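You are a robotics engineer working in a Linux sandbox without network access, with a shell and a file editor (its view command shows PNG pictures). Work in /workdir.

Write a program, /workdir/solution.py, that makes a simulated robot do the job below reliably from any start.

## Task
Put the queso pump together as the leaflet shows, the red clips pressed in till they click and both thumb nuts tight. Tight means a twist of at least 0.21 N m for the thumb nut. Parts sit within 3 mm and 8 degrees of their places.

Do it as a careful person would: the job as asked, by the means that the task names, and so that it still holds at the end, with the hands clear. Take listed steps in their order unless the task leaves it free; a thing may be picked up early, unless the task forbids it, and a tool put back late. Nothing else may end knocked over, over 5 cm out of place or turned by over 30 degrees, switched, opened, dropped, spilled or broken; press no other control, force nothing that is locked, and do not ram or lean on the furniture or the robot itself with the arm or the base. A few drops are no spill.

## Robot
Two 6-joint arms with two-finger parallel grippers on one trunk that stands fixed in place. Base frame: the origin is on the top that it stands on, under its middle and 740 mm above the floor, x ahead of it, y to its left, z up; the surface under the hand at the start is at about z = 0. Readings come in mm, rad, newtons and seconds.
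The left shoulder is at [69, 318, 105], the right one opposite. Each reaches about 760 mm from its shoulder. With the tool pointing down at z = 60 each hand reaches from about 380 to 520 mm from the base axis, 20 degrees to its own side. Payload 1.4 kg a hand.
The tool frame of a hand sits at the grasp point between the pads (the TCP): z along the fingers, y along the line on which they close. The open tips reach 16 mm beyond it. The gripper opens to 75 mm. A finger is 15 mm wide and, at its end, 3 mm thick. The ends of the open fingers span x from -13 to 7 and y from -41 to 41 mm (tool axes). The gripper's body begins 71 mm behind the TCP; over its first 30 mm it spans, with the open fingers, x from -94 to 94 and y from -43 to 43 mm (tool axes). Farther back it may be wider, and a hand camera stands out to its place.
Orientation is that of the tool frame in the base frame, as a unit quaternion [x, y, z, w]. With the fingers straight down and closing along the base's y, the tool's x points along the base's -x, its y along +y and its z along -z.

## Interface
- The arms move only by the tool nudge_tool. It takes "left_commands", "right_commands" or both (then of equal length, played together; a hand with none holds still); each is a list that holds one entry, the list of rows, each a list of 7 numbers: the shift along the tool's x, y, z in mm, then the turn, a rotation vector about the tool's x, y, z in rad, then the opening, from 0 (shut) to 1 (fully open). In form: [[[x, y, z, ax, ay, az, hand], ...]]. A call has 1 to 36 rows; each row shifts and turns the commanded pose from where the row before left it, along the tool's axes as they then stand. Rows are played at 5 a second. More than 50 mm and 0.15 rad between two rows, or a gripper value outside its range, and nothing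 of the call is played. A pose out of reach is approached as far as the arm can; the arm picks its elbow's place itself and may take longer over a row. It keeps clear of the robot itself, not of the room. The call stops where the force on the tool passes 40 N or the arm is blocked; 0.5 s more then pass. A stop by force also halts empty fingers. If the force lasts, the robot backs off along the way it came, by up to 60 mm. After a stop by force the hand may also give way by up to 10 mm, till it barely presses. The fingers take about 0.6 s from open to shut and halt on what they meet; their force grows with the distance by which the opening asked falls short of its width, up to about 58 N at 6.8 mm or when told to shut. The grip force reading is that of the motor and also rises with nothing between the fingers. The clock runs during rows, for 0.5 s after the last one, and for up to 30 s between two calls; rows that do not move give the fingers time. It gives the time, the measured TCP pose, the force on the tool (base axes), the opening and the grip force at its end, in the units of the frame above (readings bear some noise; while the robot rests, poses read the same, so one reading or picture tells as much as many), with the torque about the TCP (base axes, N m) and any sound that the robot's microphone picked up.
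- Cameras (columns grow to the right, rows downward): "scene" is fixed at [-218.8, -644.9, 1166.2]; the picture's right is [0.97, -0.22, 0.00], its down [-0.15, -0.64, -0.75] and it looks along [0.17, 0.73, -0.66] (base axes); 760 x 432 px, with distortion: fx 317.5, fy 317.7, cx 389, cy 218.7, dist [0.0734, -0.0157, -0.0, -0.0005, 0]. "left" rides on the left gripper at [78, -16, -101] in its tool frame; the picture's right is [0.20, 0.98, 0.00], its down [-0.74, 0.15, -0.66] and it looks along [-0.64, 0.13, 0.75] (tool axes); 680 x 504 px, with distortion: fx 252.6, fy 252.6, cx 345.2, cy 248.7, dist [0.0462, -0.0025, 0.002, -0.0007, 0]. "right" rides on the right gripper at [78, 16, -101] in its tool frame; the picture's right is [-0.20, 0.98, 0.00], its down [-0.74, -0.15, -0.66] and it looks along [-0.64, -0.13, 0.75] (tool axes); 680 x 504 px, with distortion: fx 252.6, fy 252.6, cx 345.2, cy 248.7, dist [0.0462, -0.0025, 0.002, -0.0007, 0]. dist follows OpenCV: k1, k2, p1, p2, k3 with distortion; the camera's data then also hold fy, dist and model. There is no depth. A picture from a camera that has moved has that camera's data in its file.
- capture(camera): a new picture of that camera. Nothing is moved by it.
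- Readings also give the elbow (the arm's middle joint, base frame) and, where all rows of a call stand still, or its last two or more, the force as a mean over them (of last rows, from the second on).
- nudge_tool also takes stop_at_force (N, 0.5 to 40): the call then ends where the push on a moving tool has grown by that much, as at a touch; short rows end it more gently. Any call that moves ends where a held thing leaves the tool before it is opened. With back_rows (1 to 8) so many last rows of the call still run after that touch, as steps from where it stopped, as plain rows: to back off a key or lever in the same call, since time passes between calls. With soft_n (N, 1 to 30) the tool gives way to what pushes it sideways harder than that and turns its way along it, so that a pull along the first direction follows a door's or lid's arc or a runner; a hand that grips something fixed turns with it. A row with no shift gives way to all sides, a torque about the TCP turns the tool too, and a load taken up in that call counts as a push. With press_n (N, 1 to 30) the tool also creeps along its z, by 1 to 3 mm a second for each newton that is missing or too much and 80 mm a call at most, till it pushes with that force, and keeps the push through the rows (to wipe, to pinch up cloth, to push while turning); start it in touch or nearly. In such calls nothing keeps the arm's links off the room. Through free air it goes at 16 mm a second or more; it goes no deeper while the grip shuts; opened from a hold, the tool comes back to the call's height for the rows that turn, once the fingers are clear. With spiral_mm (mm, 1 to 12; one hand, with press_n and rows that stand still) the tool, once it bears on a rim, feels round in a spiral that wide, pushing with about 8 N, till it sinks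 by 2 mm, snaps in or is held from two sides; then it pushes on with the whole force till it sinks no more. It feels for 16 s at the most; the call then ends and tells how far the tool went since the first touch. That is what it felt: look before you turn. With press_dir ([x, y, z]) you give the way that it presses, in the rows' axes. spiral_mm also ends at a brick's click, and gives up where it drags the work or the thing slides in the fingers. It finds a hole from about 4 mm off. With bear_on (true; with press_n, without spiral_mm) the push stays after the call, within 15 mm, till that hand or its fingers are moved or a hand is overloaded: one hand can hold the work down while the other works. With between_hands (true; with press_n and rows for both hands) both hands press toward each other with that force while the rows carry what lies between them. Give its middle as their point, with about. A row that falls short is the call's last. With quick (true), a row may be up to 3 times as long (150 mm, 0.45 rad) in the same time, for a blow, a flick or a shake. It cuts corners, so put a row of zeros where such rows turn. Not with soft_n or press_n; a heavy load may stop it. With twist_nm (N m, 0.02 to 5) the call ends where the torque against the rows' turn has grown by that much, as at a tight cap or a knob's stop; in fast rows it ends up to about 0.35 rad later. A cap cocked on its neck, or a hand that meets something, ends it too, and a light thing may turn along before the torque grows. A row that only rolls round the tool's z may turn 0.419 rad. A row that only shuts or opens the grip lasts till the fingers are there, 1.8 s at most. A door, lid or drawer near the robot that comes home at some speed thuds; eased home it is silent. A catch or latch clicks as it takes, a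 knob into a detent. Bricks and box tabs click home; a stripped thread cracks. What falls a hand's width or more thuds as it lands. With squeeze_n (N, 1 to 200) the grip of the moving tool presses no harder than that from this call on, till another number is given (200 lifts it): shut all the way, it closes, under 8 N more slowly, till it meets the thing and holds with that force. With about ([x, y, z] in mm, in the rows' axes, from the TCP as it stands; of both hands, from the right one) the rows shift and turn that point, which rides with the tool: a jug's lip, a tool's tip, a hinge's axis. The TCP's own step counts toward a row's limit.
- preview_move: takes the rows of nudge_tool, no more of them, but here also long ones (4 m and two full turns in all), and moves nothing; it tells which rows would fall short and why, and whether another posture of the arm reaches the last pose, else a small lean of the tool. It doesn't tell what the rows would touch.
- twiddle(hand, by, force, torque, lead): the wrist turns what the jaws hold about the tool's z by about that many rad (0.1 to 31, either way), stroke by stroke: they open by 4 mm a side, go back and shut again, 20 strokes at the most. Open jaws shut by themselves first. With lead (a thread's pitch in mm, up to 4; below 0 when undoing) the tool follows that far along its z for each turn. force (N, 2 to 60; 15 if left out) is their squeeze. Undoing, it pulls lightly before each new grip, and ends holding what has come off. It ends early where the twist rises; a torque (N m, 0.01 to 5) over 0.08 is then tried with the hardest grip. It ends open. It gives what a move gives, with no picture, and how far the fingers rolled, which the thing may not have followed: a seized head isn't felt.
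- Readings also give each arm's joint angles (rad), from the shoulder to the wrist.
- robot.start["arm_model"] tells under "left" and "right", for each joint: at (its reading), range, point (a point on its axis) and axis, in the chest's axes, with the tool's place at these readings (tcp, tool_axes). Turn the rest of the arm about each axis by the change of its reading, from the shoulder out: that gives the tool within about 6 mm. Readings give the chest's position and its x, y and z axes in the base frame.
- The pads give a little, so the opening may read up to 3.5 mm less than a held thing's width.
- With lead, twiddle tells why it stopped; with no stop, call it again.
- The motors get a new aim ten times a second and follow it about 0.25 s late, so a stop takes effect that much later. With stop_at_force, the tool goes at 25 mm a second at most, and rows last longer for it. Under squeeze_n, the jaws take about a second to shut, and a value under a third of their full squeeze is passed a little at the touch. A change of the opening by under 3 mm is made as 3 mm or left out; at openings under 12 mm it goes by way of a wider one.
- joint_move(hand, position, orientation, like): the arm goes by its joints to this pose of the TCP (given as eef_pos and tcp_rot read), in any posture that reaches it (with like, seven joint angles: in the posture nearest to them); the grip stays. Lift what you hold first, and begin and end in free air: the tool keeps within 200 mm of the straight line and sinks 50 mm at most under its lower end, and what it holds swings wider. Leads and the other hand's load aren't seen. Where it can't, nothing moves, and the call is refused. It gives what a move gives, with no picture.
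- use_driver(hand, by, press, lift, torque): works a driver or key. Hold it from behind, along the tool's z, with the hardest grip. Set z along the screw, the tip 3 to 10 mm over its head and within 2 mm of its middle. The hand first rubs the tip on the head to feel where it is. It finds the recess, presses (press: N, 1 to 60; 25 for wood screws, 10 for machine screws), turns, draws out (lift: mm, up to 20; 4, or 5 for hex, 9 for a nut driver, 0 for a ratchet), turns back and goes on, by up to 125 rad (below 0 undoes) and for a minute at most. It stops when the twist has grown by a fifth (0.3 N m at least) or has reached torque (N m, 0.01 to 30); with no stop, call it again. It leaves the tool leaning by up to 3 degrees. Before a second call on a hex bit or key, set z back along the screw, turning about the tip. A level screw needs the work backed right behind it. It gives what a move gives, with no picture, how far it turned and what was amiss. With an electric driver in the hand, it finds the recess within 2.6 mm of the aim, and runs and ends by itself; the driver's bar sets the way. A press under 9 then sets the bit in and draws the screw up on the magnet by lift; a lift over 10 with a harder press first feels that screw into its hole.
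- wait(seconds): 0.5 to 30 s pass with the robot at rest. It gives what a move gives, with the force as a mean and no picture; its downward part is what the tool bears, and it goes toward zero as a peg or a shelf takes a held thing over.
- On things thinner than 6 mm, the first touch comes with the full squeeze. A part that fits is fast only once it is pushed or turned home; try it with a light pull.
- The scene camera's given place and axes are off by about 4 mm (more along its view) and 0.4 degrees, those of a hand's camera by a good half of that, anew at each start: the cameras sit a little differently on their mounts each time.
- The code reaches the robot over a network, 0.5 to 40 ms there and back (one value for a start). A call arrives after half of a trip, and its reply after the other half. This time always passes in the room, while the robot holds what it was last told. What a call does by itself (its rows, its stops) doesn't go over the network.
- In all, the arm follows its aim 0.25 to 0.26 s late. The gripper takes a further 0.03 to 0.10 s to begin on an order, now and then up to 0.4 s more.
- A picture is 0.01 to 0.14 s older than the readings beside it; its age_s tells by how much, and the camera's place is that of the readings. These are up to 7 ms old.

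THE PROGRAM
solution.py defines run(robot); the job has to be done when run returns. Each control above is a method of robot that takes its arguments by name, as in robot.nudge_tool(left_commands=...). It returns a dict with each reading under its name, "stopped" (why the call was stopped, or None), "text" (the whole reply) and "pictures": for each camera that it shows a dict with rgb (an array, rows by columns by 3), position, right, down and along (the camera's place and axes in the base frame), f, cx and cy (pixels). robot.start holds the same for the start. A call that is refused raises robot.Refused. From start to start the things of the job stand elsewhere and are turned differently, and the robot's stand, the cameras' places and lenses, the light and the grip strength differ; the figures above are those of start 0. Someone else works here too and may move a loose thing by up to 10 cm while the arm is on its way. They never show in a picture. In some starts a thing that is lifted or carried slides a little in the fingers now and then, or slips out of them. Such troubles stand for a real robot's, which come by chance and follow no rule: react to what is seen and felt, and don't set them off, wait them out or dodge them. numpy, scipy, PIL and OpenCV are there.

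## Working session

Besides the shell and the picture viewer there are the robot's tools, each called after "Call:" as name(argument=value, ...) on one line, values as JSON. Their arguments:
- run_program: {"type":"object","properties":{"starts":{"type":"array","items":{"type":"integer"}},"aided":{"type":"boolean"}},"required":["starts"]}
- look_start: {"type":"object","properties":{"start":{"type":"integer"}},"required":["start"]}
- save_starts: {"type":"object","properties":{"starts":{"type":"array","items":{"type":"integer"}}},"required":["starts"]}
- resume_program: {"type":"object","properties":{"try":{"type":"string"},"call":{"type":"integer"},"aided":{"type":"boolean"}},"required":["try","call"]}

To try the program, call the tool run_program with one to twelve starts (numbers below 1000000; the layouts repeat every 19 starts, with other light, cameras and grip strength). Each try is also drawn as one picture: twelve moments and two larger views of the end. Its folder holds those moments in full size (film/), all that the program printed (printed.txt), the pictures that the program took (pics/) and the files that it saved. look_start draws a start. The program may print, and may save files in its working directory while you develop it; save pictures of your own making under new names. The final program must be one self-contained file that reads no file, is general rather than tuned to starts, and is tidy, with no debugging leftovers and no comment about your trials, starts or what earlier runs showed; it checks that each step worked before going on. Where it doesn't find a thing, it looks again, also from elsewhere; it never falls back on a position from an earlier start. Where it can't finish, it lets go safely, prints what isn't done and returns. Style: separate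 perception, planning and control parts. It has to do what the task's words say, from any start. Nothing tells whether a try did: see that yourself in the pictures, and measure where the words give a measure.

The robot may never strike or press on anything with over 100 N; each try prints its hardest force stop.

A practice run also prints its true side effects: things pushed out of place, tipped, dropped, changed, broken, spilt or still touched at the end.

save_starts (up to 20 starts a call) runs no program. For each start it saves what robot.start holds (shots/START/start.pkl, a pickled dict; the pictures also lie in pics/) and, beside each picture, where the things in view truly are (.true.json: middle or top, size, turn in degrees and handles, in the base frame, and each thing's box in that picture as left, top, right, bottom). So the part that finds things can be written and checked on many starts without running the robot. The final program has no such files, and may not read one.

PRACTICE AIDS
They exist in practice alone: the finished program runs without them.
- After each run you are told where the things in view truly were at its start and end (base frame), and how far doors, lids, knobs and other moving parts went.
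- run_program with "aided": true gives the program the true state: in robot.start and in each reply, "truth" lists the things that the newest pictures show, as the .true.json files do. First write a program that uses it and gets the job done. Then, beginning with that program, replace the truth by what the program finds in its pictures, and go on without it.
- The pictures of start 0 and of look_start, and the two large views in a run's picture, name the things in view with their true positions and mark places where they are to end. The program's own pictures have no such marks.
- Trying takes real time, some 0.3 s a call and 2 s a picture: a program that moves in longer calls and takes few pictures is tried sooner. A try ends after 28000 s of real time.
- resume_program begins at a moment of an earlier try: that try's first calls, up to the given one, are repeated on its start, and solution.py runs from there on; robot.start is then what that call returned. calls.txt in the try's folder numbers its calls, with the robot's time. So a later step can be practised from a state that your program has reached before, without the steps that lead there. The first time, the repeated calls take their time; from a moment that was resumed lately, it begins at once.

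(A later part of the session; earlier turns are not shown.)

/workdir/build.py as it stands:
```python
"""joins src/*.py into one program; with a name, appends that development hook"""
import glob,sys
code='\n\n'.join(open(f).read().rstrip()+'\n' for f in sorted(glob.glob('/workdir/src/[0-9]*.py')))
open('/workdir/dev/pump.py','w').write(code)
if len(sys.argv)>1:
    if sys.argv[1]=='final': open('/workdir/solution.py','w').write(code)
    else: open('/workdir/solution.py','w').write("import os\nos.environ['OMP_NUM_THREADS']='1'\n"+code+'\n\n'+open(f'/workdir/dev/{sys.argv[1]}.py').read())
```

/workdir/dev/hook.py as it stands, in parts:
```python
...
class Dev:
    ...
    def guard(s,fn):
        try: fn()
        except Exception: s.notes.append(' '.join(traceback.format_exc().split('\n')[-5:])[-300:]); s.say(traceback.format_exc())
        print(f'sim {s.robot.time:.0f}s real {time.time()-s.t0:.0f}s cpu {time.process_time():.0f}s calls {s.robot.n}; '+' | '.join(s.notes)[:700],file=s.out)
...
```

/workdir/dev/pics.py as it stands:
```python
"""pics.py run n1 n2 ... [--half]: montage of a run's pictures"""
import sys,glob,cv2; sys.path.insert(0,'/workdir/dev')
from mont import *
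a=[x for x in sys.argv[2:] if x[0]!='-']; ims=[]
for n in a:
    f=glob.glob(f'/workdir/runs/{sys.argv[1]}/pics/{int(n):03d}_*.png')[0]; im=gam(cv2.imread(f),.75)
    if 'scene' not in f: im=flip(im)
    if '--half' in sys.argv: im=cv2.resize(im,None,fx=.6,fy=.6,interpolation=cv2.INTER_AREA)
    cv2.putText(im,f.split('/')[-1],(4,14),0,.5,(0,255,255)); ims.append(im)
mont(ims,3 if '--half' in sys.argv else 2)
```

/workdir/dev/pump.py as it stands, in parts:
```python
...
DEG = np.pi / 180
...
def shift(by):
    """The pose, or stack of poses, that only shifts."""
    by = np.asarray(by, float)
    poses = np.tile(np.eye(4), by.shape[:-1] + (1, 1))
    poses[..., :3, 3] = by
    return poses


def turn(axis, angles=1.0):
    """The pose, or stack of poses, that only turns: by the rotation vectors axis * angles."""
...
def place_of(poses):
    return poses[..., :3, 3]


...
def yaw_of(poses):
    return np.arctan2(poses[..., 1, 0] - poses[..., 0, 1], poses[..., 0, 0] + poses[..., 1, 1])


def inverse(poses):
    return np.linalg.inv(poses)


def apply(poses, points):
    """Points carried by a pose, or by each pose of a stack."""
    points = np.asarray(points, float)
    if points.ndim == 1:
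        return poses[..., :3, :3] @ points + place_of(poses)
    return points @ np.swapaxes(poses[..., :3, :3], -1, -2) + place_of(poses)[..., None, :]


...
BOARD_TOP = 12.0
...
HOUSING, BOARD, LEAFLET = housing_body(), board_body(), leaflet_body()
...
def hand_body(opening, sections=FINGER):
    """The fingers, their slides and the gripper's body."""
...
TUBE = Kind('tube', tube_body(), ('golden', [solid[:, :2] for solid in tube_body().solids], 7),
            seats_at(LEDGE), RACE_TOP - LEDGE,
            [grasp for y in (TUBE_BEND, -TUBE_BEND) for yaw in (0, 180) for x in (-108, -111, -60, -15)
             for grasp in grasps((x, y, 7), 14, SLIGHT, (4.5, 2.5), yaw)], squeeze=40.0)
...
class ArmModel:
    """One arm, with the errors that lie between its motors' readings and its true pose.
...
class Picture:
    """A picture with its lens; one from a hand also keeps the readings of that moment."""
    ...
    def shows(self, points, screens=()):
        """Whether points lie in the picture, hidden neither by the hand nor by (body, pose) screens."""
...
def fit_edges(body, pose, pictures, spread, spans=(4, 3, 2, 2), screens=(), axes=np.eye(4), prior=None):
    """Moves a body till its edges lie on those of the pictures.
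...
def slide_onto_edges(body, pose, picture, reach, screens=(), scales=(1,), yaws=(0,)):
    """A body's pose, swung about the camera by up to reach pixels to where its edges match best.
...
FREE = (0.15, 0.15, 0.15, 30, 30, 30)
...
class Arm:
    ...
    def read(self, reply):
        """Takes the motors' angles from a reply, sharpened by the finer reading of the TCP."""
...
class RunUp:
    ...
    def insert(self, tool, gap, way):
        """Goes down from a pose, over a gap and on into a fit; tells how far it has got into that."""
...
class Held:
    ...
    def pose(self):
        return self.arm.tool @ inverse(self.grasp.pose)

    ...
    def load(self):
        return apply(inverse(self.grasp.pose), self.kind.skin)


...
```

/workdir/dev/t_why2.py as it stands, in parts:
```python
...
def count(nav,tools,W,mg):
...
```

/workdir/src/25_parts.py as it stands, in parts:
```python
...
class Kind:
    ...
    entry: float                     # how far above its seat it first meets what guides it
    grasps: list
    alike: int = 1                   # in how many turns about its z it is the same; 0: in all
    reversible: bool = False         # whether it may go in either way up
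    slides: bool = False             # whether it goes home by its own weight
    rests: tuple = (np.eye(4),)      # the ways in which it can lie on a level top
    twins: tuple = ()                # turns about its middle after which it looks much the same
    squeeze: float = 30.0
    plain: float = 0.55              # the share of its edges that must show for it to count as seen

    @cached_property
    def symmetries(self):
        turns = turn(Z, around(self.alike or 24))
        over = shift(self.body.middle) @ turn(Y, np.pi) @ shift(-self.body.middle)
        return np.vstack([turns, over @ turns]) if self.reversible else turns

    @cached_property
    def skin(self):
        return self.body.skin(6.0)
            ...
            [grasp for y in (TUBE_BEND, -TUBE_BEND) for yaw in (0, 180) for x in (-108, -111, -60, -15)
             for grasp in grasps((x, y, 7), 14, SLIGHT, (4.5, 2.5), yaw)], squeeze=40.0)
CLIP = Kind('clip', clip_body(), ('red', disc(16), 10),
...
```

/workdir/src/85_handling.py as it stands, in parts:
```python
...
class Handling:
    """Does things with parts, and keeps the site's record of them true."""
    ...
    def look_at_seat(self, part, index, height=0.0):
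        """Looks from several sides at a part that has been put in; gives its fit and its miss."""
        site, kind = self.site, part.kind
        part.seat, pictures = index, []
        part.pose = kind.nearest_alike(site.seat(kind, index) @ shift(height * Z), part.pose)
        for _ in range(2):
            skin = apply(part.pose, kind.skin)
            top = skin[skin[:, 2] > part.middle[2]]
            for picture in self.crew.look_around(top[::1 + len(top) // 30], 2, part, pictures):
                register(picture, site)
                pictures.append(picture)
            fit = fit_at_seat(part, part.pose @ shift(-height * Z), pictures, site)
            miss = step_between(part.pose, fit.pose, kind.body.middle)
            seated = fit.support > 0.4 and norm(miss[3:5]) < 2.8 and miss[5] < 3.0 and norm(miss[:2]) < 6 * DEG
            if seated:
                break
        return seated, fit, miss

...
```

```bash
cd /workdir && sed -n 140,225p src/40_picture.py; sed -n 36,80p src/42_housing.py; cat src/75_touch.py
```

```text
@dataclass
class Fit:
    """A body's pose as pictures give it, and the share of its edges that they bear out."""
    pose: np.ndarray
    support: float = 0.0
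    length: float = 0.0
    information: np.ndarray = None

    @property
    def merit(self):
        """Ranks rival fits: edges that are borne out count for it, those that are not against."""
        return (self.support - 0.3) * self.length


def fit_edges(body, pose, pictures, spread, spans=(4, 3, 2, 2), screens=(), axes=np.eye(4), prior=None):
    """Moves a body till its edges lie on those of the pictures.

    spread says how far it may turn about and shift along the given axes from the prior pose.
    Several pictures may each be off by a little, as their cameras are not placed exactly.
    """
    prior = pose if prior is None else prior
    count = len(pictures)
    to_axes = np.kron(np.eye(2), axes[:3, :3].T) / np.asarray(spread, float)[:, None]
    stiffness = np.eye(6 + 2 * count) * (1.0 if count > 1 else 1e6)
    stiffness[:6, :6] = to_axes.T @ to_axes
    nudges = np.zeros((count, 2))
    for span in spans:
        middle, rates, misses, clarity, lengths = apply(pose, body.middle), [], [], [], []
        for index, picture in enumerate(pictures):
            points, pixels, normals, length = picture.edges_of(body, pose, screens)
            if len(points):
                miss, clear = picture.nearest_edges(pixels + nudges[index], normals, span)
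                local = apply(picture.from_world, points)
                slope = np.c_[normals, -np.sum(normals * local[:, :2], 1) / local[:, 2]]
                slope = (slope * picture.focus[0] / local[:, 2:]) @ picture.pose[:3, :3].T
                rate = np.c_[np.cross(points - middle, slope), slope, np.zeros((len(points), 2 * count))]
                rate[:, 6 + 2 * index:8 + 2 * index] = normals
                rates.append(rate), misses.append(miss), clarity.append(clear), lengths.append(length)
        if not rates:
            return Fit(pose)
        rates, misses, clarity, lengths = map(np.concatenate, (rates, misses, clarity, lengths))
        strain = np.r_[step_between(prior, pose, body.middle), nudges.ravel()]
        step = np.zeros(len(strain))
        for _ in range(4):
            agreement = 1 / (1 + ((misses - rates @ step) / (0.25 * span)) ** 2)
            weights = clarity * agreement ** 2 * np.minimum(lengths / 3, 1) / (0.15 * span) ** 2
            information = rates.T @ (rates * weights[:, None])
            step = np.linalg.solve(information + stiffness, rates.T @ (weights * misses) - stiffness @ strain)
        pose, nudges = moved(pose, step[:6], middle), nudges + step[6:].reshape(-1, 2)
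    borne_out = clarity * np.exp(-0.5 * ((misses - rates @ step) / 0.7) ** 2)
    return Fit(pose, lengths @ borne_out / lengths.sum(), lengths.sum(), information[:6, :6])


def slide_onto_edges(body, pose, picture, reach, screens=(), scales=(1,), yaws=(0,)):
    """A body's pose, swung about the camera by up to reach pixels to where its edges match best.

    Its distance from the camera is tried at the given scales, and its turn with the given yaws.
    """
    points, pixels, normals, lengths = picture.edges_of(body, pose, screens)
    if len(points) < 10:
        return pose
    middle = points.mean(0)
    changes = [moved(np.eye(4), np.r_[yaw * Z, (scale - 1) * (middle - picture.eye)], middle)
               for scale in scales for yaw in yaws]
    pixels = picture.pixels(apply(np.array(changes), points))
    search = EdgeSearch(picture, np.vstack(pixels), reach)
    scores = np.array([search.scores(variant, normals, lengths) for variant in pixels])
    best, row, column = np.unravel_index(scores.argmax(), scores.shape)
    local = apply(picture.from_world, middle)
    offset = np.r_[(np.array([column, row]) - reach) / picture.focus, 0]
    return (picture.pose @ turn_between(unit(local), unit(local + offset * local[2])) @ picture.from_world
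            @ changes[best] @ pose)


class Grid:
    """Cells on a level plane, onto which pictures are laid out as seen from above."""

    def __init__(self, low, high, cell):
        self.low, self.cell = np.asarray(low, float), cell
        self.places = np.stack(np.meshgrid(*(np.arange(a, b, cell) for a, b in zip(low, high)), indexing='ij'), -1)

    def lay_out(self, picture, height, screens=(), steep=0.4):
        """The colours that a picture shows for the cells at a height, and where it sees them steeply enough."""
        points = np.dstack([self.places, np.broadcast_to(height, self.places.shape[:2])])
            return fit.pose
    raise Setback('the board is not in view')


def sight(body, guess, picture, reach, screens=()):
    """A large body's fit in one picture near a guessed pose, or None if it doesn't show clearly."""
    wide = (np.arange(0.88, 1.13, 0.04), np.arange(-8, 9, 4) * DEG) if reach > 12 else ()
    start = slide_onto_edges(body, guess, picture, reach, screens, *wide) if reach else guess
    spans = (6, 4, 3, 2, 2) if wide else (4, 3, 2, 2)
    fit = fit_edges(body, start, [picture], FREE if reach else np.divide(FREE, 10), spans, screens)
    if reach > 14 and fit.support < 0.75:
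        return sight(body, fit.pose, picture, 14, screens)
    return fit if fit.support > 0.6 and fit.length > 350 else None


def search_housing(pictures, board, body=HOUSING):
    """Looks all over the board for the bright rim of the race; gives the best picture and fit."""
    grid = Grid(place_of(board)[:2] - (330, 380), place_of(board)[:2] + (110, 380), 3.0)
    rim = grid.stamp([solid[:, :2] for solid in HOUSING.solids if solid[:, 2].max() == RACE_TOP], 125)
    rim = cv2.GaussianBlur(rim, (0, 0), 0.7) - cv2.GaussianBlur(rim, (0, 0), 2.5)
    for height in BOARD_TOP + np.array([0, 16, -16]):
        matches = []
        for picture in pictures:
            colours, shown = grid.lay_out(picture, height + RACE_TOP, [(LEAFLET, board @ LEAFLET_ON_BOARD)])
            light = np.log(colours[..., 2] + 6)
            ridges = np.clip((light - cv2.GaussianBlur(light, (0, 0), 3)) / 0.2, -1, 1) * shown
            matches.append((*grid.best_match(ridges.astype('f4'), rim, around(48)), picture))
        matches.sort(key=lambda match: -match[0])
        found = [(picture, sight(body, shift(height * Z) @ pose, picture, 16)) for _, pose, picture in matches[:5]]
        found = [(picture, fit) for picture, fit in found if fit and fit.support > 0.75]
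        if found:
            return max(found, key=lambda pair: pair[1].support * pair[1].length ** 0.2)
    return None, None


class Calibration:
    """Fits an arm's errors, and the poses of some landmarks, to that arm's sightings of them."""

    UNEXPLAINED = np.diag(np.r_[np.full(3, 0.09 * DEG), np.full(3, 0.3)] ** 2)

    def __init__(self, arm):
        self.arm = arm
        self.poses, self.guesses, self.spreads = {}, {}, {}
        self.sightings = []

# ----------------------------------------------------------------------------------------------
# Control: the last millimetres
# ----------------------------------------------------------------------------------------------

def line_of(arm, tool, direction, heights):
    """The postures that have the tool at some heights above a pose."""
    postures = arm.model.solve(shift(np.outer(heights, direction)) @ tool)
    if (arm.model.room(postures) <= 0).any():
        raise Setback(f'a pose is out of the {arm.side} arm\'s reach')
    return postures


def land(arm, tool, height):
    """Comes down on a pose from a height, again if it is missed; gives the miss that is left."""
    trim = np.zeros(6)
    for start in (height, 12, 12):
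        postures = line_of(arm, tool, way_up(tool), np.linspace(start, 0, 5))
        arm.follow(postures[:1] + trim, 0.3)
        arm.follow(postures + trim, 0.11, rest=1)
        miss = apply(arm.tool, FINGERTIP) - apply(tool, FINGERTIP)
        if norm(miss[:2]) < 2.2 and abs(miss[2]) < 1.2:
            break
        trim += np.clip(postures[-1] - arm.joints, -0.012, 0.012)
    return miss


class RunUp:
    """Comes down on a pose the same way each time, so that friction leaves the same miss.

    Every joint is given a way of its own to go, also those that the descent hardly needs.
    """

    LEAST = np.array([0.014, 0.012, 0.012, 0.025, 0.03, 0.03])
    SPEED = 0.06

    def __init__(self, arm, tool, direction):
        self.arm, self.direction, self.trim = arm, direction, np.zeros(6)
        at, below = line_of(arm, tool, direction, (0, -6))
        self.offset = np.copysign(np.maximum(np.abs(at - below) * 14 / 6, self.LEAST), at - below)

    def start(self, tool):
        posture = line_of(self.arm, tool, self.direction, [0])[0] + self.trim + self.offset
        return np.clip(posture, self.arm.model.low + self.arm.model.errors[:6],
                       self.arm.model.high + self.arm.model.errors[:6])

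    def to(self, tool, beyond=0.0):
        """Stops at the pose, and learns from the miss, or goes on through it."""
        postures = line_of(self.arm, tool, self.direction, np.linspace(0, -beyond, 4))
        self.arm.follow([self.start(tool)], 0.25)
        self.arm.follow(postures + self.trim, self.SPEED, rest=2)
        if not beyond:
            self.trim += postures[0] - self.arm.joints

    def down(self, tool, depth, speed=0.12):
        """Goes on from where it is to a depth below the pose."""
        reached = (place_of(tool) - place_of(self.arm.model.tool(self.arm.aim - self.trim))) @ self.direction
        self.arm.follow(line_of(self.arm, tool, self.direction, -np.linspace(reached, depth, 6)) + self.trim,
                        speed, rest=1)

    def insert(self, tool, gap, way):
        """Goes down from a pose, over a gap and on into a fit; tells how far it has got into that."""
        def sunk():
            return (place_of(tool) - place_of(self.arm.tool)) @ self.direction - gap

        for depth in [depth for depth in (8, 15, 25, 35, 45) if depth < way - 1 or depth == 8] + [way + 2]:
            if depth == 8:
                self.to(tool, gap + depth)
            else:
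                self.down(tool, gap + depth)
            for radius in (3, 5, 7):
                if sunk() < min(depth - 3, way - 2.5):
                    self.wiggle(radius)
            if sunk() < depth - 6.5:
                break
        return sunk()

    def wiggle(self, radius):
        """Circles once round the present aim, so that a part which bears on a rim can slip in."""
        centre = self.arm.aim
        angles = np.linspace(0, 3 * np.pi, 19)[1:]
        circle = (lifted(ring(1, angles), 0) * radius
                  * np.minimum(1, np.minimum(angles, angles[-1] - angles) / 1.5)[:, None])
        self.arm.play(centre + circle @ np.linalg.inv(jacobian(centre))[:, 3:].T, rest=1)


def strain_for(arm, force, point):
    """How much farther the joints must be commanded for the hand to push with a force at a point."""
    lever = point - place_of(arm.tool)
    return jacobian(arm.joints).T @ np.r_[np.cross(lever, force), force] / 1000 / STIFFNESS


def press(arm, direction, point, most):
    """Pushes ever harder at a point till a click is heard, and eases off; tells whether it was."""
    rest, start = arm.aim, place_of(arm.tool)
    for force in np.arange(6, most + 1, 4):
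        if has_clicked(arm) or (place_of(arm.tool) - start) @ direction > 9:
            break
        arm.follow([rest + strain_for(arm, force * direction, point)], 0.1, rest=1)
    arm.follow([rest], 0.2)
    return has_clicked(arm)


def has_clicked(arm):
    return 'snap' in arm.sounds or 'click' in arm.sounds


class Screwing:
    """Turns a nut stroke by stroke.  While it runs, the fingers slip before its thread can strip."""

    RUNNING_SQUEEZE = 28.0
    MET, TIGHT = 0.19, 0.48           # twists in N m as they read, with the wrist's friction

    def __init__(self, arm, tools, opening, axis):
        self.arm, self.opening, self.axis = arm, opening, axis
        self.postures = arm.model.solve(tools)
        self.sunk = arm.model.solve(shift(np.outer(np.linspace(0, -2, len(tools)), axis[:3, 2])) @ tools)
        self.span = np.abs(turn_of(tools[1:] @ inverse(tools[:-1])) @ axis[:3, 2]).sum()

    @property
    def twist(self):
        """With which the hand turns the nut clockwise."""
        lever = (place_of(self.arm.tool) - place_of(self.axis)) / 1000
        return (self.arm.torque + np.cross(lever, self.arm.force)) @ self.axis[:3, 2]

    def take(self, squeeze):
        self.arm.grip(0, squeeze)
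        if not 24 < self.arm.width < 33:
            raise Setback(f'the fingers shut to {self.arm.width:.0f} mm beside the nut')

    def go_back(self):
        self.arm.grip(self.opening)
        reached = norm(self.postures - self.arm.aim, axis=1).argmin()
        self.arm.follow(self.postures[reached::-1], 1.15)
        self.arm.refresh()

    def stroke(self):
        """Turns the nut through the whole span; tells whether it has come to bear on something."""
        self.take(self.RUNNING_SQUEEZE)
        try:
            self.arm.follow(self.sunk, 1.15)
            met = self.twist > self.MET
        except Slipped:
            met = True
        self.go_back()
        return met

    def screw(self, turns):
        """Goes on for so many turns at most; tells whether the nut got tight."""
        return any(self.stroke() and self.tighten() for _ in range(int(turns * 2 * np.pi / self.span) + 1))

    def tighten(self):
        """Goes on in short steps with the hardest grip; tells whether the twist got high enough."""
        self.take(200)
        lengths, twists = np.linspace(0, self.span, len(self.postures)), [0]
        for angle in np.arange(0.03, min(self.span, 0.8), 0.03):
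            self.arm.play(along(self.postures, lengths, [angle]), rest=1)
            twists.append(self.twist)
            if min(twists[-2:]) > self.TIGHT - 0.12 and twists[-1] > self.TIGHT:
                break
        self.go_back()
        return max(twists) > self.TIGHT
```

```bash
cd /workdir && cat runs/033_start260/pics/005_left.json | head -c 900; echo; cat > dev/t_tube.py <<'E'
"""t_tube.py run hx hy yawdeg first last: the tube's place in the housing, picture by picture"""
import sys,glob,json; sys.path.insert(0,'/workdir/dev')
from pump import *
from PIL import Image
run=sys.argv[1]; hx,hy,yaw=map(float,sys.argv[2:5]); a,b=map(int,sys.argv[5:7])
H=shift((hx,hy,BOARD_TOP))@turn(Z,(yaw+90)*DEG)@shift((10.7,0,0))
for f in sorted(glob.glob(f'/workdir/runs/{run}/pics/*.png')):
    n=int(f.split('/')[-1].split('_')[0])
    if not a<=n<=b or 'scene' in f: continue
    d=json.load(open(f[:-4]+'.json')); d['rgb']=np.array(Image.open(f).convert('RGB'))
    p=Picture(d)
    if norm(p.eye-place_of(H))>330 or not p.shows(apply(H,np.array([[-60.,0,70]])))[0]: print(n,'-'); continue
    scr=[(TUBE.body,H@TUBE.seats[0]),(hand_body(50),p.pose@inverse(ArmModel.MOUNTS['left']) if hasattr(ArmModel,'MOUNTS') else shift((0,0,5000)))]
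    st=slide_onto_edges(HOUSING,H,p,45,scr,np.arange(0.88,1.13,0.04),np.arange(-8,9,4)*DEG)
    fit=fit_edges(HOUSING,st,[p],FREE,(6,4,3,2,2),scr)
    seat=fit.pose@TUBE.seats[0]
    t=fit_edges(TUBE.body,seat,[p],(0.01,0.01,0.03,3,1,0.3),(5,4,3,2,2),[(HOUSING,fit.pose)],axes=seat)
    print(n,'housing %.2f %4.0f'%(fit.support,fit.length),'tube %.2f %4.0f'%(t.support,t.length),np.round(place_of(inverse(seat)@t.pose),1),'yaw %.1f'%(yaw_of(inverse(seat)@t.pose)/DEG))
E
grep -n "^class " dev/pump.py | tr '\n' ' '; ls runs/033_start260/pics/*.png | wc -l; OMP_NUM_THREADS=1 python3 dev/t_tube.py 033_start260 325 350 -90 250 700 2>&1 | grep -v " -$"
```

```text
{"position": [229.4, 477.5, 304.5], "right": [-0.2138, -0.9444, -0.25], "down": [-0.8029, 0.0241, 0.5957], "along": [-0.5565, 0.3281, -0.7634], "f": 252.6, "cx": 345.2, "cy": 248.7, "fy": 252.6, "dist": [0.0462, -0.0025, 0.002, -0.0007, 0], "model": "radial", "age_s": 0.119}
27:class Setback(Exception): 31:class Astray(Setback): 35:class Blocked(Setback): 39:class Slipped(Setback): 43:class Lost(Exception): 158:class Body: 464:class Grasp: 483:class Kind: 677:class ArmModel: 744:class Picture: 845:class EdgeSearch: 874:class Fit: 947:class Grid: 1058:class Calibration: 1141:class Part: 1154:class Site: 1291:class Mosaic: 1580:class Terrain: 1680:class Navigator: 1816:class Reach: 1836:class Reaches: 1894:class Planner: 2002:class Push: 2160:class Arm: 2359:class RunUp: 2439:class Screwing: 2501:class Held: 2517:class Crew: 2758:class Handling: 3032:class Job: 176
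263 housing 0.44 2622 tube 0.32  902 [-0.4  0.   0.1] yaw -0.5
266 housing 0.46 2575 tube 0.32  884 [-0.1  0.4  0.2] yaw -0.5
277 housing 0.86 2279 tube 0.35  897 [-1.1  0.9 -0.1] yaw 0.1
280 housing 0.84 1884 tube 0.28 1056 [ 0.8 -0.  -0.1] yaw 0.3
292 housing 0.45 2735 tube 0.31 1055 [ 0.9 -0.6  0.4] yaw -0.9
295 housing 0.44 2750 tube 0.34 1060 [-1.9 -0.9  0.3] yaw -0.9
299 housing 0.47 2728 tube 0.35 1047 [ 0.  -0.3  0.4] yaw -0.0
302 housing 0.44 2705 tube 0.33 1049 [-2.  -0.7  0.2] yaw -0.8
315 housing 0.34 1766 tube 0.26  503 [-1.2 -1.4  0. ] yaw -0.6
317 housing 0.29 2013 tube 0.20  906 [-0.6  0.9 -0.6] yaw 0.4
337 housing 0.46 1197 tube 0.19  560 [ 1.  -0.1 -0. ] yaw -0.1
385 housing 0.49 2079 tube 0.26  800 [-0.7  0.8 -0.2] yaw 0.2
388 housing 0.45 2054 tube 0.30  777 [-0.5  1.   0.1] yaw 0.8
391 housing 0.44 2060 tube 0.28  796 [-0.6  0.6 -0. ] yaw 0.1
400 housing 0.78 1986 tube 0.65 1039 [-3.2  0.9  0.4] yaw 0.2
402 housing 0.39 1998 tube 0.44  819 [-0.8  0.2  0.2] yaw -0.4
455 housing 0.33 2138 tube 0.46 1261 [-1.9 -0.9  0.9] yaw -0.9
458 housing 0.56 2284 tube 0.47 1275 [-0.4  0.7  0.2] yaw 0.0
474 housing 0.74 1668 tube 0.68  491 [-2.   0.9 -0.4] yaw 0.2
476 housing 0.41 1484 tube 0.57  475 [ 0.5  3.7 -0.4] yaw 2.4
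481 housing 0.57 1633 tube 0.60  420 [-2.9  0.6  0.2] yaw 0.6
487 housing 0.17  978 tube 0.38  154 [-0.7 -0.2 -0.2] yaw 0.4
489 housing 0.36 1009 tube 0.41  384 [0.5 1.3 0.4] yaw 1.9
532 housing 0.36 2335 tube 0.46  776 [-0.2  1.3  0.5] yaw 0.4
535 housing 0.29 2185 tube 0.48  754 [-0.5  0.2  0.4] yaw -0.4
551 housing 0.29 2386 tube 0.62 1072 [-0.   1.2 -1.2] yaw -0.1
553 housing 0.65 2132 tube 0.58  774 [-1.2  1.5 -0.4] yaw 0.7
565 housing 0.21 2350 tube 0.21  862 [0.1 0.4 0. ] yaw -0.3
568 housing 0.22 2398 tube 0.19  882 [0.8 1.9 0.1] yaw 0.8
571 housing 0.22 2312 tube 0.23  885 [-0.5  1.2 -0.1] yaw 1.5
585 housing 0.28 1406 tube 0.27  640 [ 1.3 -1.6 -0.5] yaw -1.1
600 housing 0.22 2422 tube 0.22  867 [-0.8  1.  -0. ] yaw 0.2
613 housing 0.23 1625 tube 0.13  642 [-2.1 -1.2 -0.1] yaw -1.6
698 housing 0.19 2083 tube 0.18  767 [-0.3 -0.7 -0.1] yaw 0.8
```

```bash
cd /workdir && ls runs/033_start260/pics/*.png | sed 's/.*\///;s/_.*//' | awk '$1>=370 && $1<=480' | tr '\n' ' '; python3 dev/pics.py 033_start260 385 391 400 402; sed -n 370,405p runs/033_start260/calls.txt | tr '\n' ';'
```

```text
371 379 381 385 388 391 400 402 404 407 410 420 422 425 430 432 434 439 442 444 448 450 455 458 472 474 476 478 370 704.1 s nudge_tool;371 705.8 s nudge_tool;372 706.9 s nudge_tool;373 708.6 s nudge_tool;374 710.6 s nudge_tool;375 716.5 s joint_move;376 718.5 s nudge_tool;377 718.5 s capture;378 721.5 s nudge_tool;379 721.5 s capture;380 727.9 s nudge_tool;381 731.2 s nudge_tool;382 731.2 s capture;383 734.3 s nudge_tool;384 736.6 s nudge_tool;385 738.3 s nudge_tool;386 738.4 s capture;387 740.1 s nudge_tool;388 740.1 s capture;389 748.1 s nudge_tool;390 748.1 s capture;391 750.9 s nudge_tool;392 751.8 s nudge_tool;393 753.3 s nudge_tool;394 757.3 s nudge_tool;395 757.3 s capture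;396 758.1 s joint_move;397 760.8 s nudge_tool;398 760.9 s capture;399 765.8 s nudge_tool;400 765.8 s capture;401 767.2 s nudge_tool;402 769.6 s nudge_tool;403 771.3 s nudge_tool;404 771.3 s capture;405 772.7 s nudge_tool;
```

View /workdir/v.png

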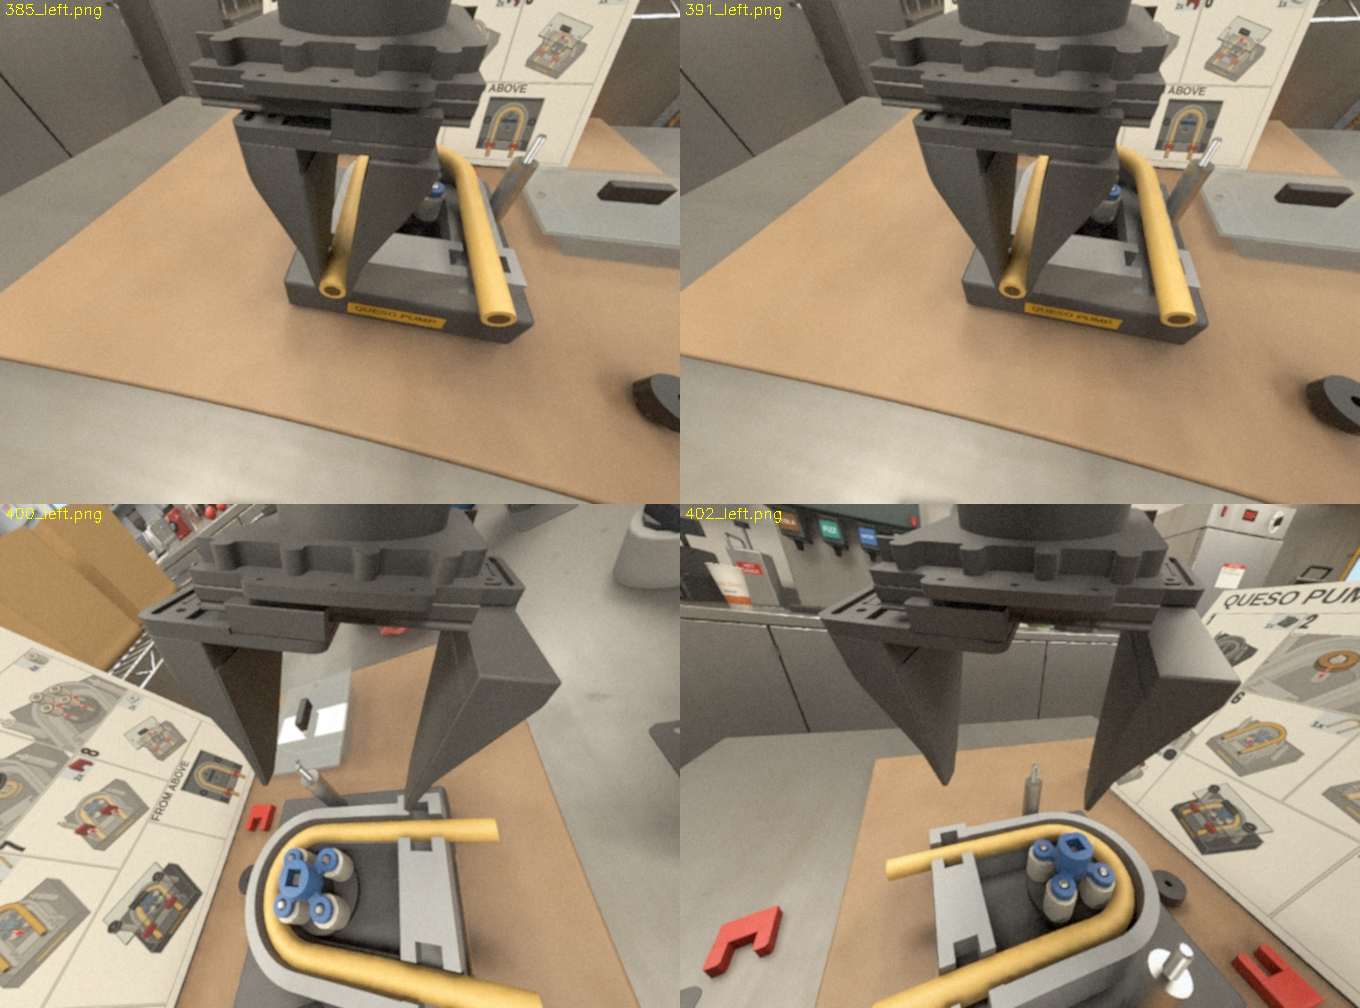

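```bash
cd /workdir && cat dev/h_job.py | head -60; grep -h -i "look_at_seat\|seat " runs/032_start231/log.txt | head -30
```

```text
import sys; sys.path.insert(0,'/workdir/dev')
import hook
real_run=run
def run(robot):
    dev=hook.Dev(globals(),robot); dev.guard(lambda: real_run(dev.robot))
[40 67s] choose bush left cost 2.4 seat 0 w 35/47 at [156. 575.  30.] lean 0
[43 104s] choose bush left cost 1.6 seat 0 w 35/49 at [156. 575.  31.] lean 0
[49 112s] places 73 left cost 2.4 seat 0 w 35/42 at [314. 360.  68.] lean 2
[81 177s]  at seat bush 0.88 [ 0.7 -0.1  0.3] [ 0.7 -1.3 -1.3]deg ['ov8', 'ov9']
[81 177s] choose rotor left cost 0.7 seat 0 w 48/62 at [244. 666.  44.] lean 10
[83 180s] choose rotor left cost 0.4 seat 0 w 48/62 at [243. 665.  45.] lean 10
[89 187s] places 12 left cost 0.2 seat 0 w 48/62 at [312. 359.  92.] lean 10
[109 219s]  at seat rotor 0.75 [-0.3 -0.3 -0.4] [-0.2  0.2 -0.3]deg ['ov15', 'ov16']
[109 219s] choose roller left cost 0.7 seat 0 w 19/33 at [269.  36.  35.] lean 10
[112 231s] choose roller left cost 0.4 seat 0 w 19/33 at [269.  36.  34.] lean 10
[118 238s] places 108 left cost 0.7 seat 0 w 19/31 at [296. 343.  89.] lean 9
[140 281s]  at seat roller 0.92 [-0.1  1.1 -0.7] [ 0.1 -0.6  0.2]deg ['ov22', 'ov23']
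[140 281s] choose roller left cost 0.7 seat 0 w 19/33 at [340. 511.  35.] lean 10
[142 286s] choose roller left cost 0.4 seat 0 w 19/33 at [339. 511.  34.] lean 10
[152 299s] places 89 left cost 0.2 seat 3 w 19/33 at [294. 380.  92.] lean 8
[172 332s]  at seat roller 0.86 [-1.3 -1.8 -0.7] [ 0.  -0.4  0.8]deg ['ov29', 'ov30']
[172 332s] choose roller left cost 1.2 seat 0 w 19/33 at [447. 475.  35.] lean 10
[174 336s] choose roller left cost 0.9 seat 0 w 19/33 at [447. 476.  34.] lean 10
[181 348s] choose roller left cost 1.2 seat 0 w 19/33 at [448. 473.  34.] lean 10
[185 354s] choose roller left cost 1.1 seat 0 w 19/33 at [448. 473.  34.] lean 10
[187 358s] choose roller left cost 1.0 seat 0 w 19/33 at [448. 473.  34.] lean 12
[193 365s] places 55 left cost 0.7 seat 2 w 19/31 at [327. 373.  90.] lean 10
[217 402s]  at seat roller 0.85 [ 0.1 -0.1 -1.4] [ 0.5 -0.9 -0.1]deg ['ov41', 'ov42']
[217 402s] choose roller left cost 9.7 seat 0 w 19/33 at [190.   1.  20.] lean 20
[219 407s] choose roller left cost 9.5 seat 0 w 19/33 at [190.  -0.  19.] lean 22
[225 415s] places 68 left cost 9.7 seat None w 19/31 at [187. 613.  30.] lean 23
[231 432s] choose roller left cost 6.6 seat 0 w 19/33 at [188. 608.  31.] lean 40
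[233 440s] choose roller left cost 6.9 seat 0 w 19/31 at [189. 607.  30.] lean 40
[243 454s] places 76 left cost 5.3 seat None w 19/33 at [240. 555.  31.] lean 51
[249 466s] choose roller left cost 1.2 seat 0 w 19/33 at [253. 557.  36.] lean 0
```

```bash
cd /workdir && for k in tube cover retainer rotor bush; do echo == $k; grep -H "at seat $k" runs/03[12]_*/log.txt | sed 's/runs\///;s/\/log.txt:\[[0-9]* [0-9]*s\]//;s/\[.ov.*//;s/at seat [a-z]*//' | head -30; done | awk '/==/{n=0} {n++; if (n<=26 && (k!="x")) print}' | head -56
```

```text
== tube
031_start213   0.77 [-0.4  0.4  0.5] [-0.3 -0.3  0. ]deg 
031_start214   0.87 [-0.3  0.3  0.3] [ 0.1 -0.  -0.2]deg 
031_start219   0.91 [ 1.1  0.3 -0. ] [-0.2 -0.2  0.2]deg 
031_start220   0.87 [ 0.7 -0.2 -0.1] [-0.2 -0.  -0.4]deg 
031_start221   0.87 [-0.9 -0.2  0.2] [ 0.4 -0.  -0.1]deg 
031_start222   0.82 [-0.3 -0.  -0.1] [-0.4 -0.1 -0.3]deg 
031_start223   0.81 [ 0.4 -0.1  0.3] [-0.2 -0.1  0. ]deg 
031_start225   0.91 [ 0.2 -0.1 -0.4] [-0.   0.1 -0.3]deg 
031_start227   0.85 [ 1.4  0.3 -0.4] [-0.3 -0.  -0.1]deg 
031_start228   0.85 [-1.  -0.7 -0.1] [-0.4 -0.2  0. ]deg 
031_start230   0.82 [-0.1 -0.9  0.1] [-0.1 -0.1  0.1]deg 
032_start231   0.82 [-1.   0.  -0.8] [ 0.2  0.  -0.1]deg 
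032_start232   0.87 [-0.  -0.   0.4] [-0.2 -0.2 -0.1]deg 
032_start233   0.74 [ 0.1 -0.   1.2] [ 0.1  0.4 -0.3]deg 
032_start234   0.90 [-0.8 -0.4  0.4] [0.2 0.4 0.7]deg 
032_start235   0.82 [0.9 0.2 0.1] [ 0.2 -0.1 -0. ]deg 
032_start236   0.81 [0.9 0.  0.3] [-0.3  0.  -0.6]deg 
032_start237   0.85 [ 0.7 -0.2  0.1] [-0.2 -0.3  0.4]deg 
032_start244   0.89 [-0.  0. -0.] [-0.1  0.1 -0.2]deg 
032_start245   0.83 [0.9 0.4 0.4] [ 0.1  0.3 -0.4]deg 
032_start248   0.89 [ 0.3 -0.5  0.2] [ 0.2 -0.1 -0.1]deg 
032_start249   0.89 [ 0.6 -0.1  0.2] [-0.2 -0.4  0.3]deg 
== cover
031_start213   0.62 [1.  0.1 1.6] [ 0.1 -0.2 -0.1]deg 
031_start214   0.70 [-0.3  0.3  1.2] [0.1 0.  0. ]deg 
031_start219   0.77 [-0.2 -0.3  0.9] [ 0.   0.  -0.1]deg 
031_start220   0.71 [-0.1 -0.2  0.5] [0.3 0.3 0.1]deg 
031_start221   0.81 [-0.1  0.1  1.4] [ 0.2  0.  -0.2]deg 
031_start222   0.75 [-0.  -0.1  0.6] [-0.2  0.3 -0.2]deg 
031_start223   0.74 [0.2 0.7 1.2] [ 0.  -0.1  0.1]deg 
031_start227   0.73 [ 0.8 -0.4  1.1] [ 0.1  0.  -0.1]deg 
031_start228   0.58 [1.  2.1 0.9] [-0.8 -0.3  0.1]deg 
032_start231   0.77 [1.1 1.1 1. ] [0.1 0.  0.2]deg 
032_start232   0.71 [ 1.2  0.1 -1.4] [-0.6  0.2  0.1]deg 
032_start233   0.74 [-0.3  0.4  0.9] [0.1 0.  0.2]deg 
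032_start234   0.79 [0.1 0.4 0.7] [ 0.2 -0.   0.2]deg 
032_start235   0.72 [0.2 0.1 0.8] [-0.  -0.4  0.3]deg 
032_start236   0.72 [ 0.1 -0.2  0.1] [-0.1  0.2 -0.2]deg 
032_start237   0.71 [-0.2 -0.2  0.5] [-0.  -0.   0.1]deg 
032_start244   0.63 [ 0.7 -1.   0.9] [-0.  -0.4 -0.3]deg 
032_start245   0.79 [ 1.1 -0.4  1.1] [ 0.5 -0.2  0.3]deg 
032_start248   0.77 [ 0.1 -0.1  1.9] [ 0.2  0.  -0.2]deg 
032_start249   0.75 [1.1 0.1 1. ] [ 0.  -0.1  0.1]deg 
== retainer
031_start213   0.74 [0.2 0.6 0.3] [ 0.3 -0.3  1.1]deg 
031_start214   0.75 [-0.2 -0.4  0.5] [0.2 0.2 0.2]deg 
031_start219   0.77 [-0.2  0.4  0.7] [0.1 0.1 0.6]deg 
031_start220   0.77 [0.3 0.2 0.6] [ 0.1 -0.1 -0.1]deg 
031_start221   0.77 [0.4 0.4 0.2] [ 0.3 -0.1  0.4]deg 
031_start222   0.74 [-0.1  0.2  0.7] [ 0.4 -0.1  0.5]deg 
031_start223   0.75 [0.6 0.3 0.5] [-0.  -0.2  0.2]deg 
031_start225   0.77 [-0.1  0.1  0.5] [-0.2  0.2 -0.2]deg 
031_start227   0.79 [0.3 0.3 0.6] [-0.  -0.  -0.2]deg 
031_start228   0.74 [0.2 0.8 0.5] [ 0.4 -0.5 -0. ]deg 
031_start230   0.73 [0.2 0.2 0.5] [ 0.2 -0.1  0.5]deg 
```

```bash
cd /workdir && python3 - <<'E'
def sub(p,old,new):
    s=open(p).read(); assert s.count(old)==1,(p,old)
    open(p,'w').write(s.replace(old,new))
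sub('src/25_parts.py',"""    plain: float = 0.55              # the share of its edges that must show for it to count as seen
""","""    plain: float = 0.55              # the share of its edges that must show for it to count as seen
    leeway: float = 2.8              # how far aside of its seat it may show; less if nothing centres it
""")
sub('src/25_parts.py',"""SLIGHT, (4.5, 2.5), yaw)], squeeze=40.0)""","""SLIGHT, (4.5, 2.5), yaw)], squeeze=40.0, leeway=1.8)""")
sub('src/85_handling.py',"norm(miss[3:5]) < 2.8 and miss[5]","norm(miss[3:5]) < kind.leeway and miss[5]")
E
cat > dev/h_tube.py <<'E'
import sys; sys.path.insert(0,'/workdir/dev')
import hook
real_run=run
_line_up=Handling.line_up
def _biased(self, reach):
    run_up, tool = _line_up(self, reach)
    if self.crew.held.kind is TUBE and not hasattr(self, 'biased'):
        self.biased = True
        tool = shift(-3.0 * self.site.housing[:3, 0]) @ tool
    return run_up, tool
Handling.line_up=_biased
def run(robot):
    dev=hook.Dev(globals(),robot); dev.guard(lambda: real_run(dev.robot))
E
cat dev/hook.py | head -90; awk 'length>120' src/*.py
```

```text
"""development: logging, overlays and checkpoints around the program whose globals are G"""
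import sys,os,pickle,time,traceback,io,json
import numpy as np,cv2
from rec import Rec
from mont import gam,up,flip
np.set_printoptions(precision=2,suppress=True,linewidth=200)
class Dev:
    def __init__(s,G,robot,record=False):
        s.G=G; s.robot=Rec(robot,record); s.out=sys.stdout; s.log=open('log.txt','w',buffering=1); s.n=0; s.t0=time.time(); s.notes=[]; s.job=None
        os.makedirs('ov',exist_ok=True)
        def pr(*a):
            m=' '.join(map(str,a)); s.notes.append(f'[{s.robot.n}] '+m); s.say('!!',m)
            e=sys.exc_info()[1]
            if e is not None and not isinstance(e,(G['Setback'],G['Lost'])): s.say(traceback.format_exc()); s.notes.append('TRACEBACK')
        G['print']=pr
        s.patch()
    def say(s,*a): print(f'[{s.robot.n} {s.robot.time:.0f}s]',*a,file=s.log)
    def overlay(s,tag,pic,items,margin=25):
        im=gam(np.ascontiguousarray(pic.rgb[:,:,::-1]),.7); U=[pic.edges_of(b,T)[1] for b,T in items]; A=np.vstack(U[:1]+[np.zeros((0,2))])
        if not len(A): A=np.array([[0,0],pic.size])
        c=(A.min(0)+A.max(0))/2; h=(A.max(0)-A.min(0)).max()/2+margin; lo=np.maximum(c-h,0).astype(int); hi=(c+h).astype(int); im=im[lo[1]:hi[1],lo[0]:hi[0]]
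        f=400/max(im.shape[:2]); im=up(im,f)
        for u,col in zip(U,((0,255,0),(255,0,255),(0,255,255),(255,255,0))):
            for a,b in (u-lo+.5)*f-.5: cv2.circle(im,(int(a*16),int(b*16)),11,col,-1,cv2.LINE_AA,4)
        im=flip(im); s.n+=1; cv2.putText(im,f'{s.n} {tag}',(4,14),0,.5,(0,255,255)); cv2.imwrite(f'ov/{s.n:03d}.jpg',im); return f'ov{s.n}'
    def wrap(s,name,after,owner=None):
        fn=getattr(s.G[owner],name) if owner else s.G[name]
        def w(*a,**k):
            r=fn(*a,**k)
            try: after(r,*a,**k)
            except Exception: s.say('hook error',traceback.format_exc())
            return r
        setattr(s.G[owner],name,w) if owner else s.G.__setitem__(name,w)
    def patch(s):
        G=s.G; g=type('g',(),G); DEG=G['DEG']
        def st(a,b,p): 
            d=G['step_between'](a,b,p); return f'{d[3:].round(1)} {(d[:3]/DEG).round(1)}deg'
        s.st=st
        s.wrap('fit_edges',lambda r,*a,**k: s.__dict__.setdefault('fits',[]).append(r) or s.fits.__delitem__(slice(0,-12)))
        sup=lambda n=1:' '.join(f'{f.support:.2f}/{f.length:.0f}' for f in s.fits[-n:])
        s.sup=sup
        exec(open('/workdir/dev/watch.py').read(),dict(G,G=G,s=s,st=st,sup=sup))
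    # checkpoints
    def named(s):
        G=s.G; d={k:v for k,v in G.items() if isinstance(v,(G['Kind'],G['Body']))}
        d.update({k+'.body':v.body for k,v in list(d.items()) if isinstance(v,G['Kind'])}); d['robot']=s.robot
        d.update({'class '+k:v for k,v in G.items() if isinstance(v,type) and v.__module__==G['Kind'].__module__}); return d
    def save(s,obj,tag):
        ids={id(v):k for k,v in s.named().items()}
        class Pk(pickle.Pickler):
            def persistent_id(p,o): return ids.get(id(o))
            def reducer_override(p,o):
                if type(o).__name__=='Job' and tag!='survey': return (_new,(type(o),),dict({k:v for k,v in o.__dict__.items() if not callable(v)},pictures=[]))
                if type(o).__name__ in CL and not isinstance(o,type): return (_new,(type(o),),o.__dict__)
                return NotImplemented
        CL={k[6:] for k in s.named() if k.startswith('class ')}
        with open(f'ck_{s.robot.n:04d}_{tag}.pkl','wb') as f: Pk(f).dump(obj)
    def load(s,path):
        names=s.named()
        class Un(pickle.Unpickler):
            def persistent_load(p,k): return names[k]
        s.robot.n=int(os.path.basename(path).split('_')[1])
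        o=Un(open(path,'rb')).load()
        return fix(o) if hasattr(o,'crew') else o
    def guard(s,fn):
        try: fn()
        except Exception: s.notes.append(' '.join(traceback.format_exc().split('\n')[-5:])[-300:]); s.say(traceback.format_exc())
        print(f'sim {s.robot.time:.0f}s real {time.time()-s.t0:.0f}s cpu {time.process_time():.0f}s calls {s.robot.n}; '+' | '.join(s.notes)[:700],file=s.out)
def _new(c): return c.__new__(c)
def fix(o):
    site=o.site if hasattr(o,'site') else o
    site.__dict__.setdefault('missing',{})
    for p in site.parts:
        if 'home' not in p.__dict__: p.home=p.seat is not None and (p.kind.name!='nut' or p.__dict__.get('tight',False))
    if hasattr(o,'crew'):
        for a in o.crew.arms.values(): a.__dict__.setdefault('calls',0); a.__dict__.setdefault('calibrations',int(a in o.crew.ready)); a.model.__dict__.setdefault('handicap',0.0)
        o.handling.__dict__.setdefault('failed_picks',0); o.handling.__dict__.setdefault('stops_made',0)
    return o
```

```bash
cd /workdir && python3 build.py h_tube && OMP_NUM_THREADS=1 python3 -c "import solution; print(solution.TUBE.leeway)"
```

```text
1.8
```

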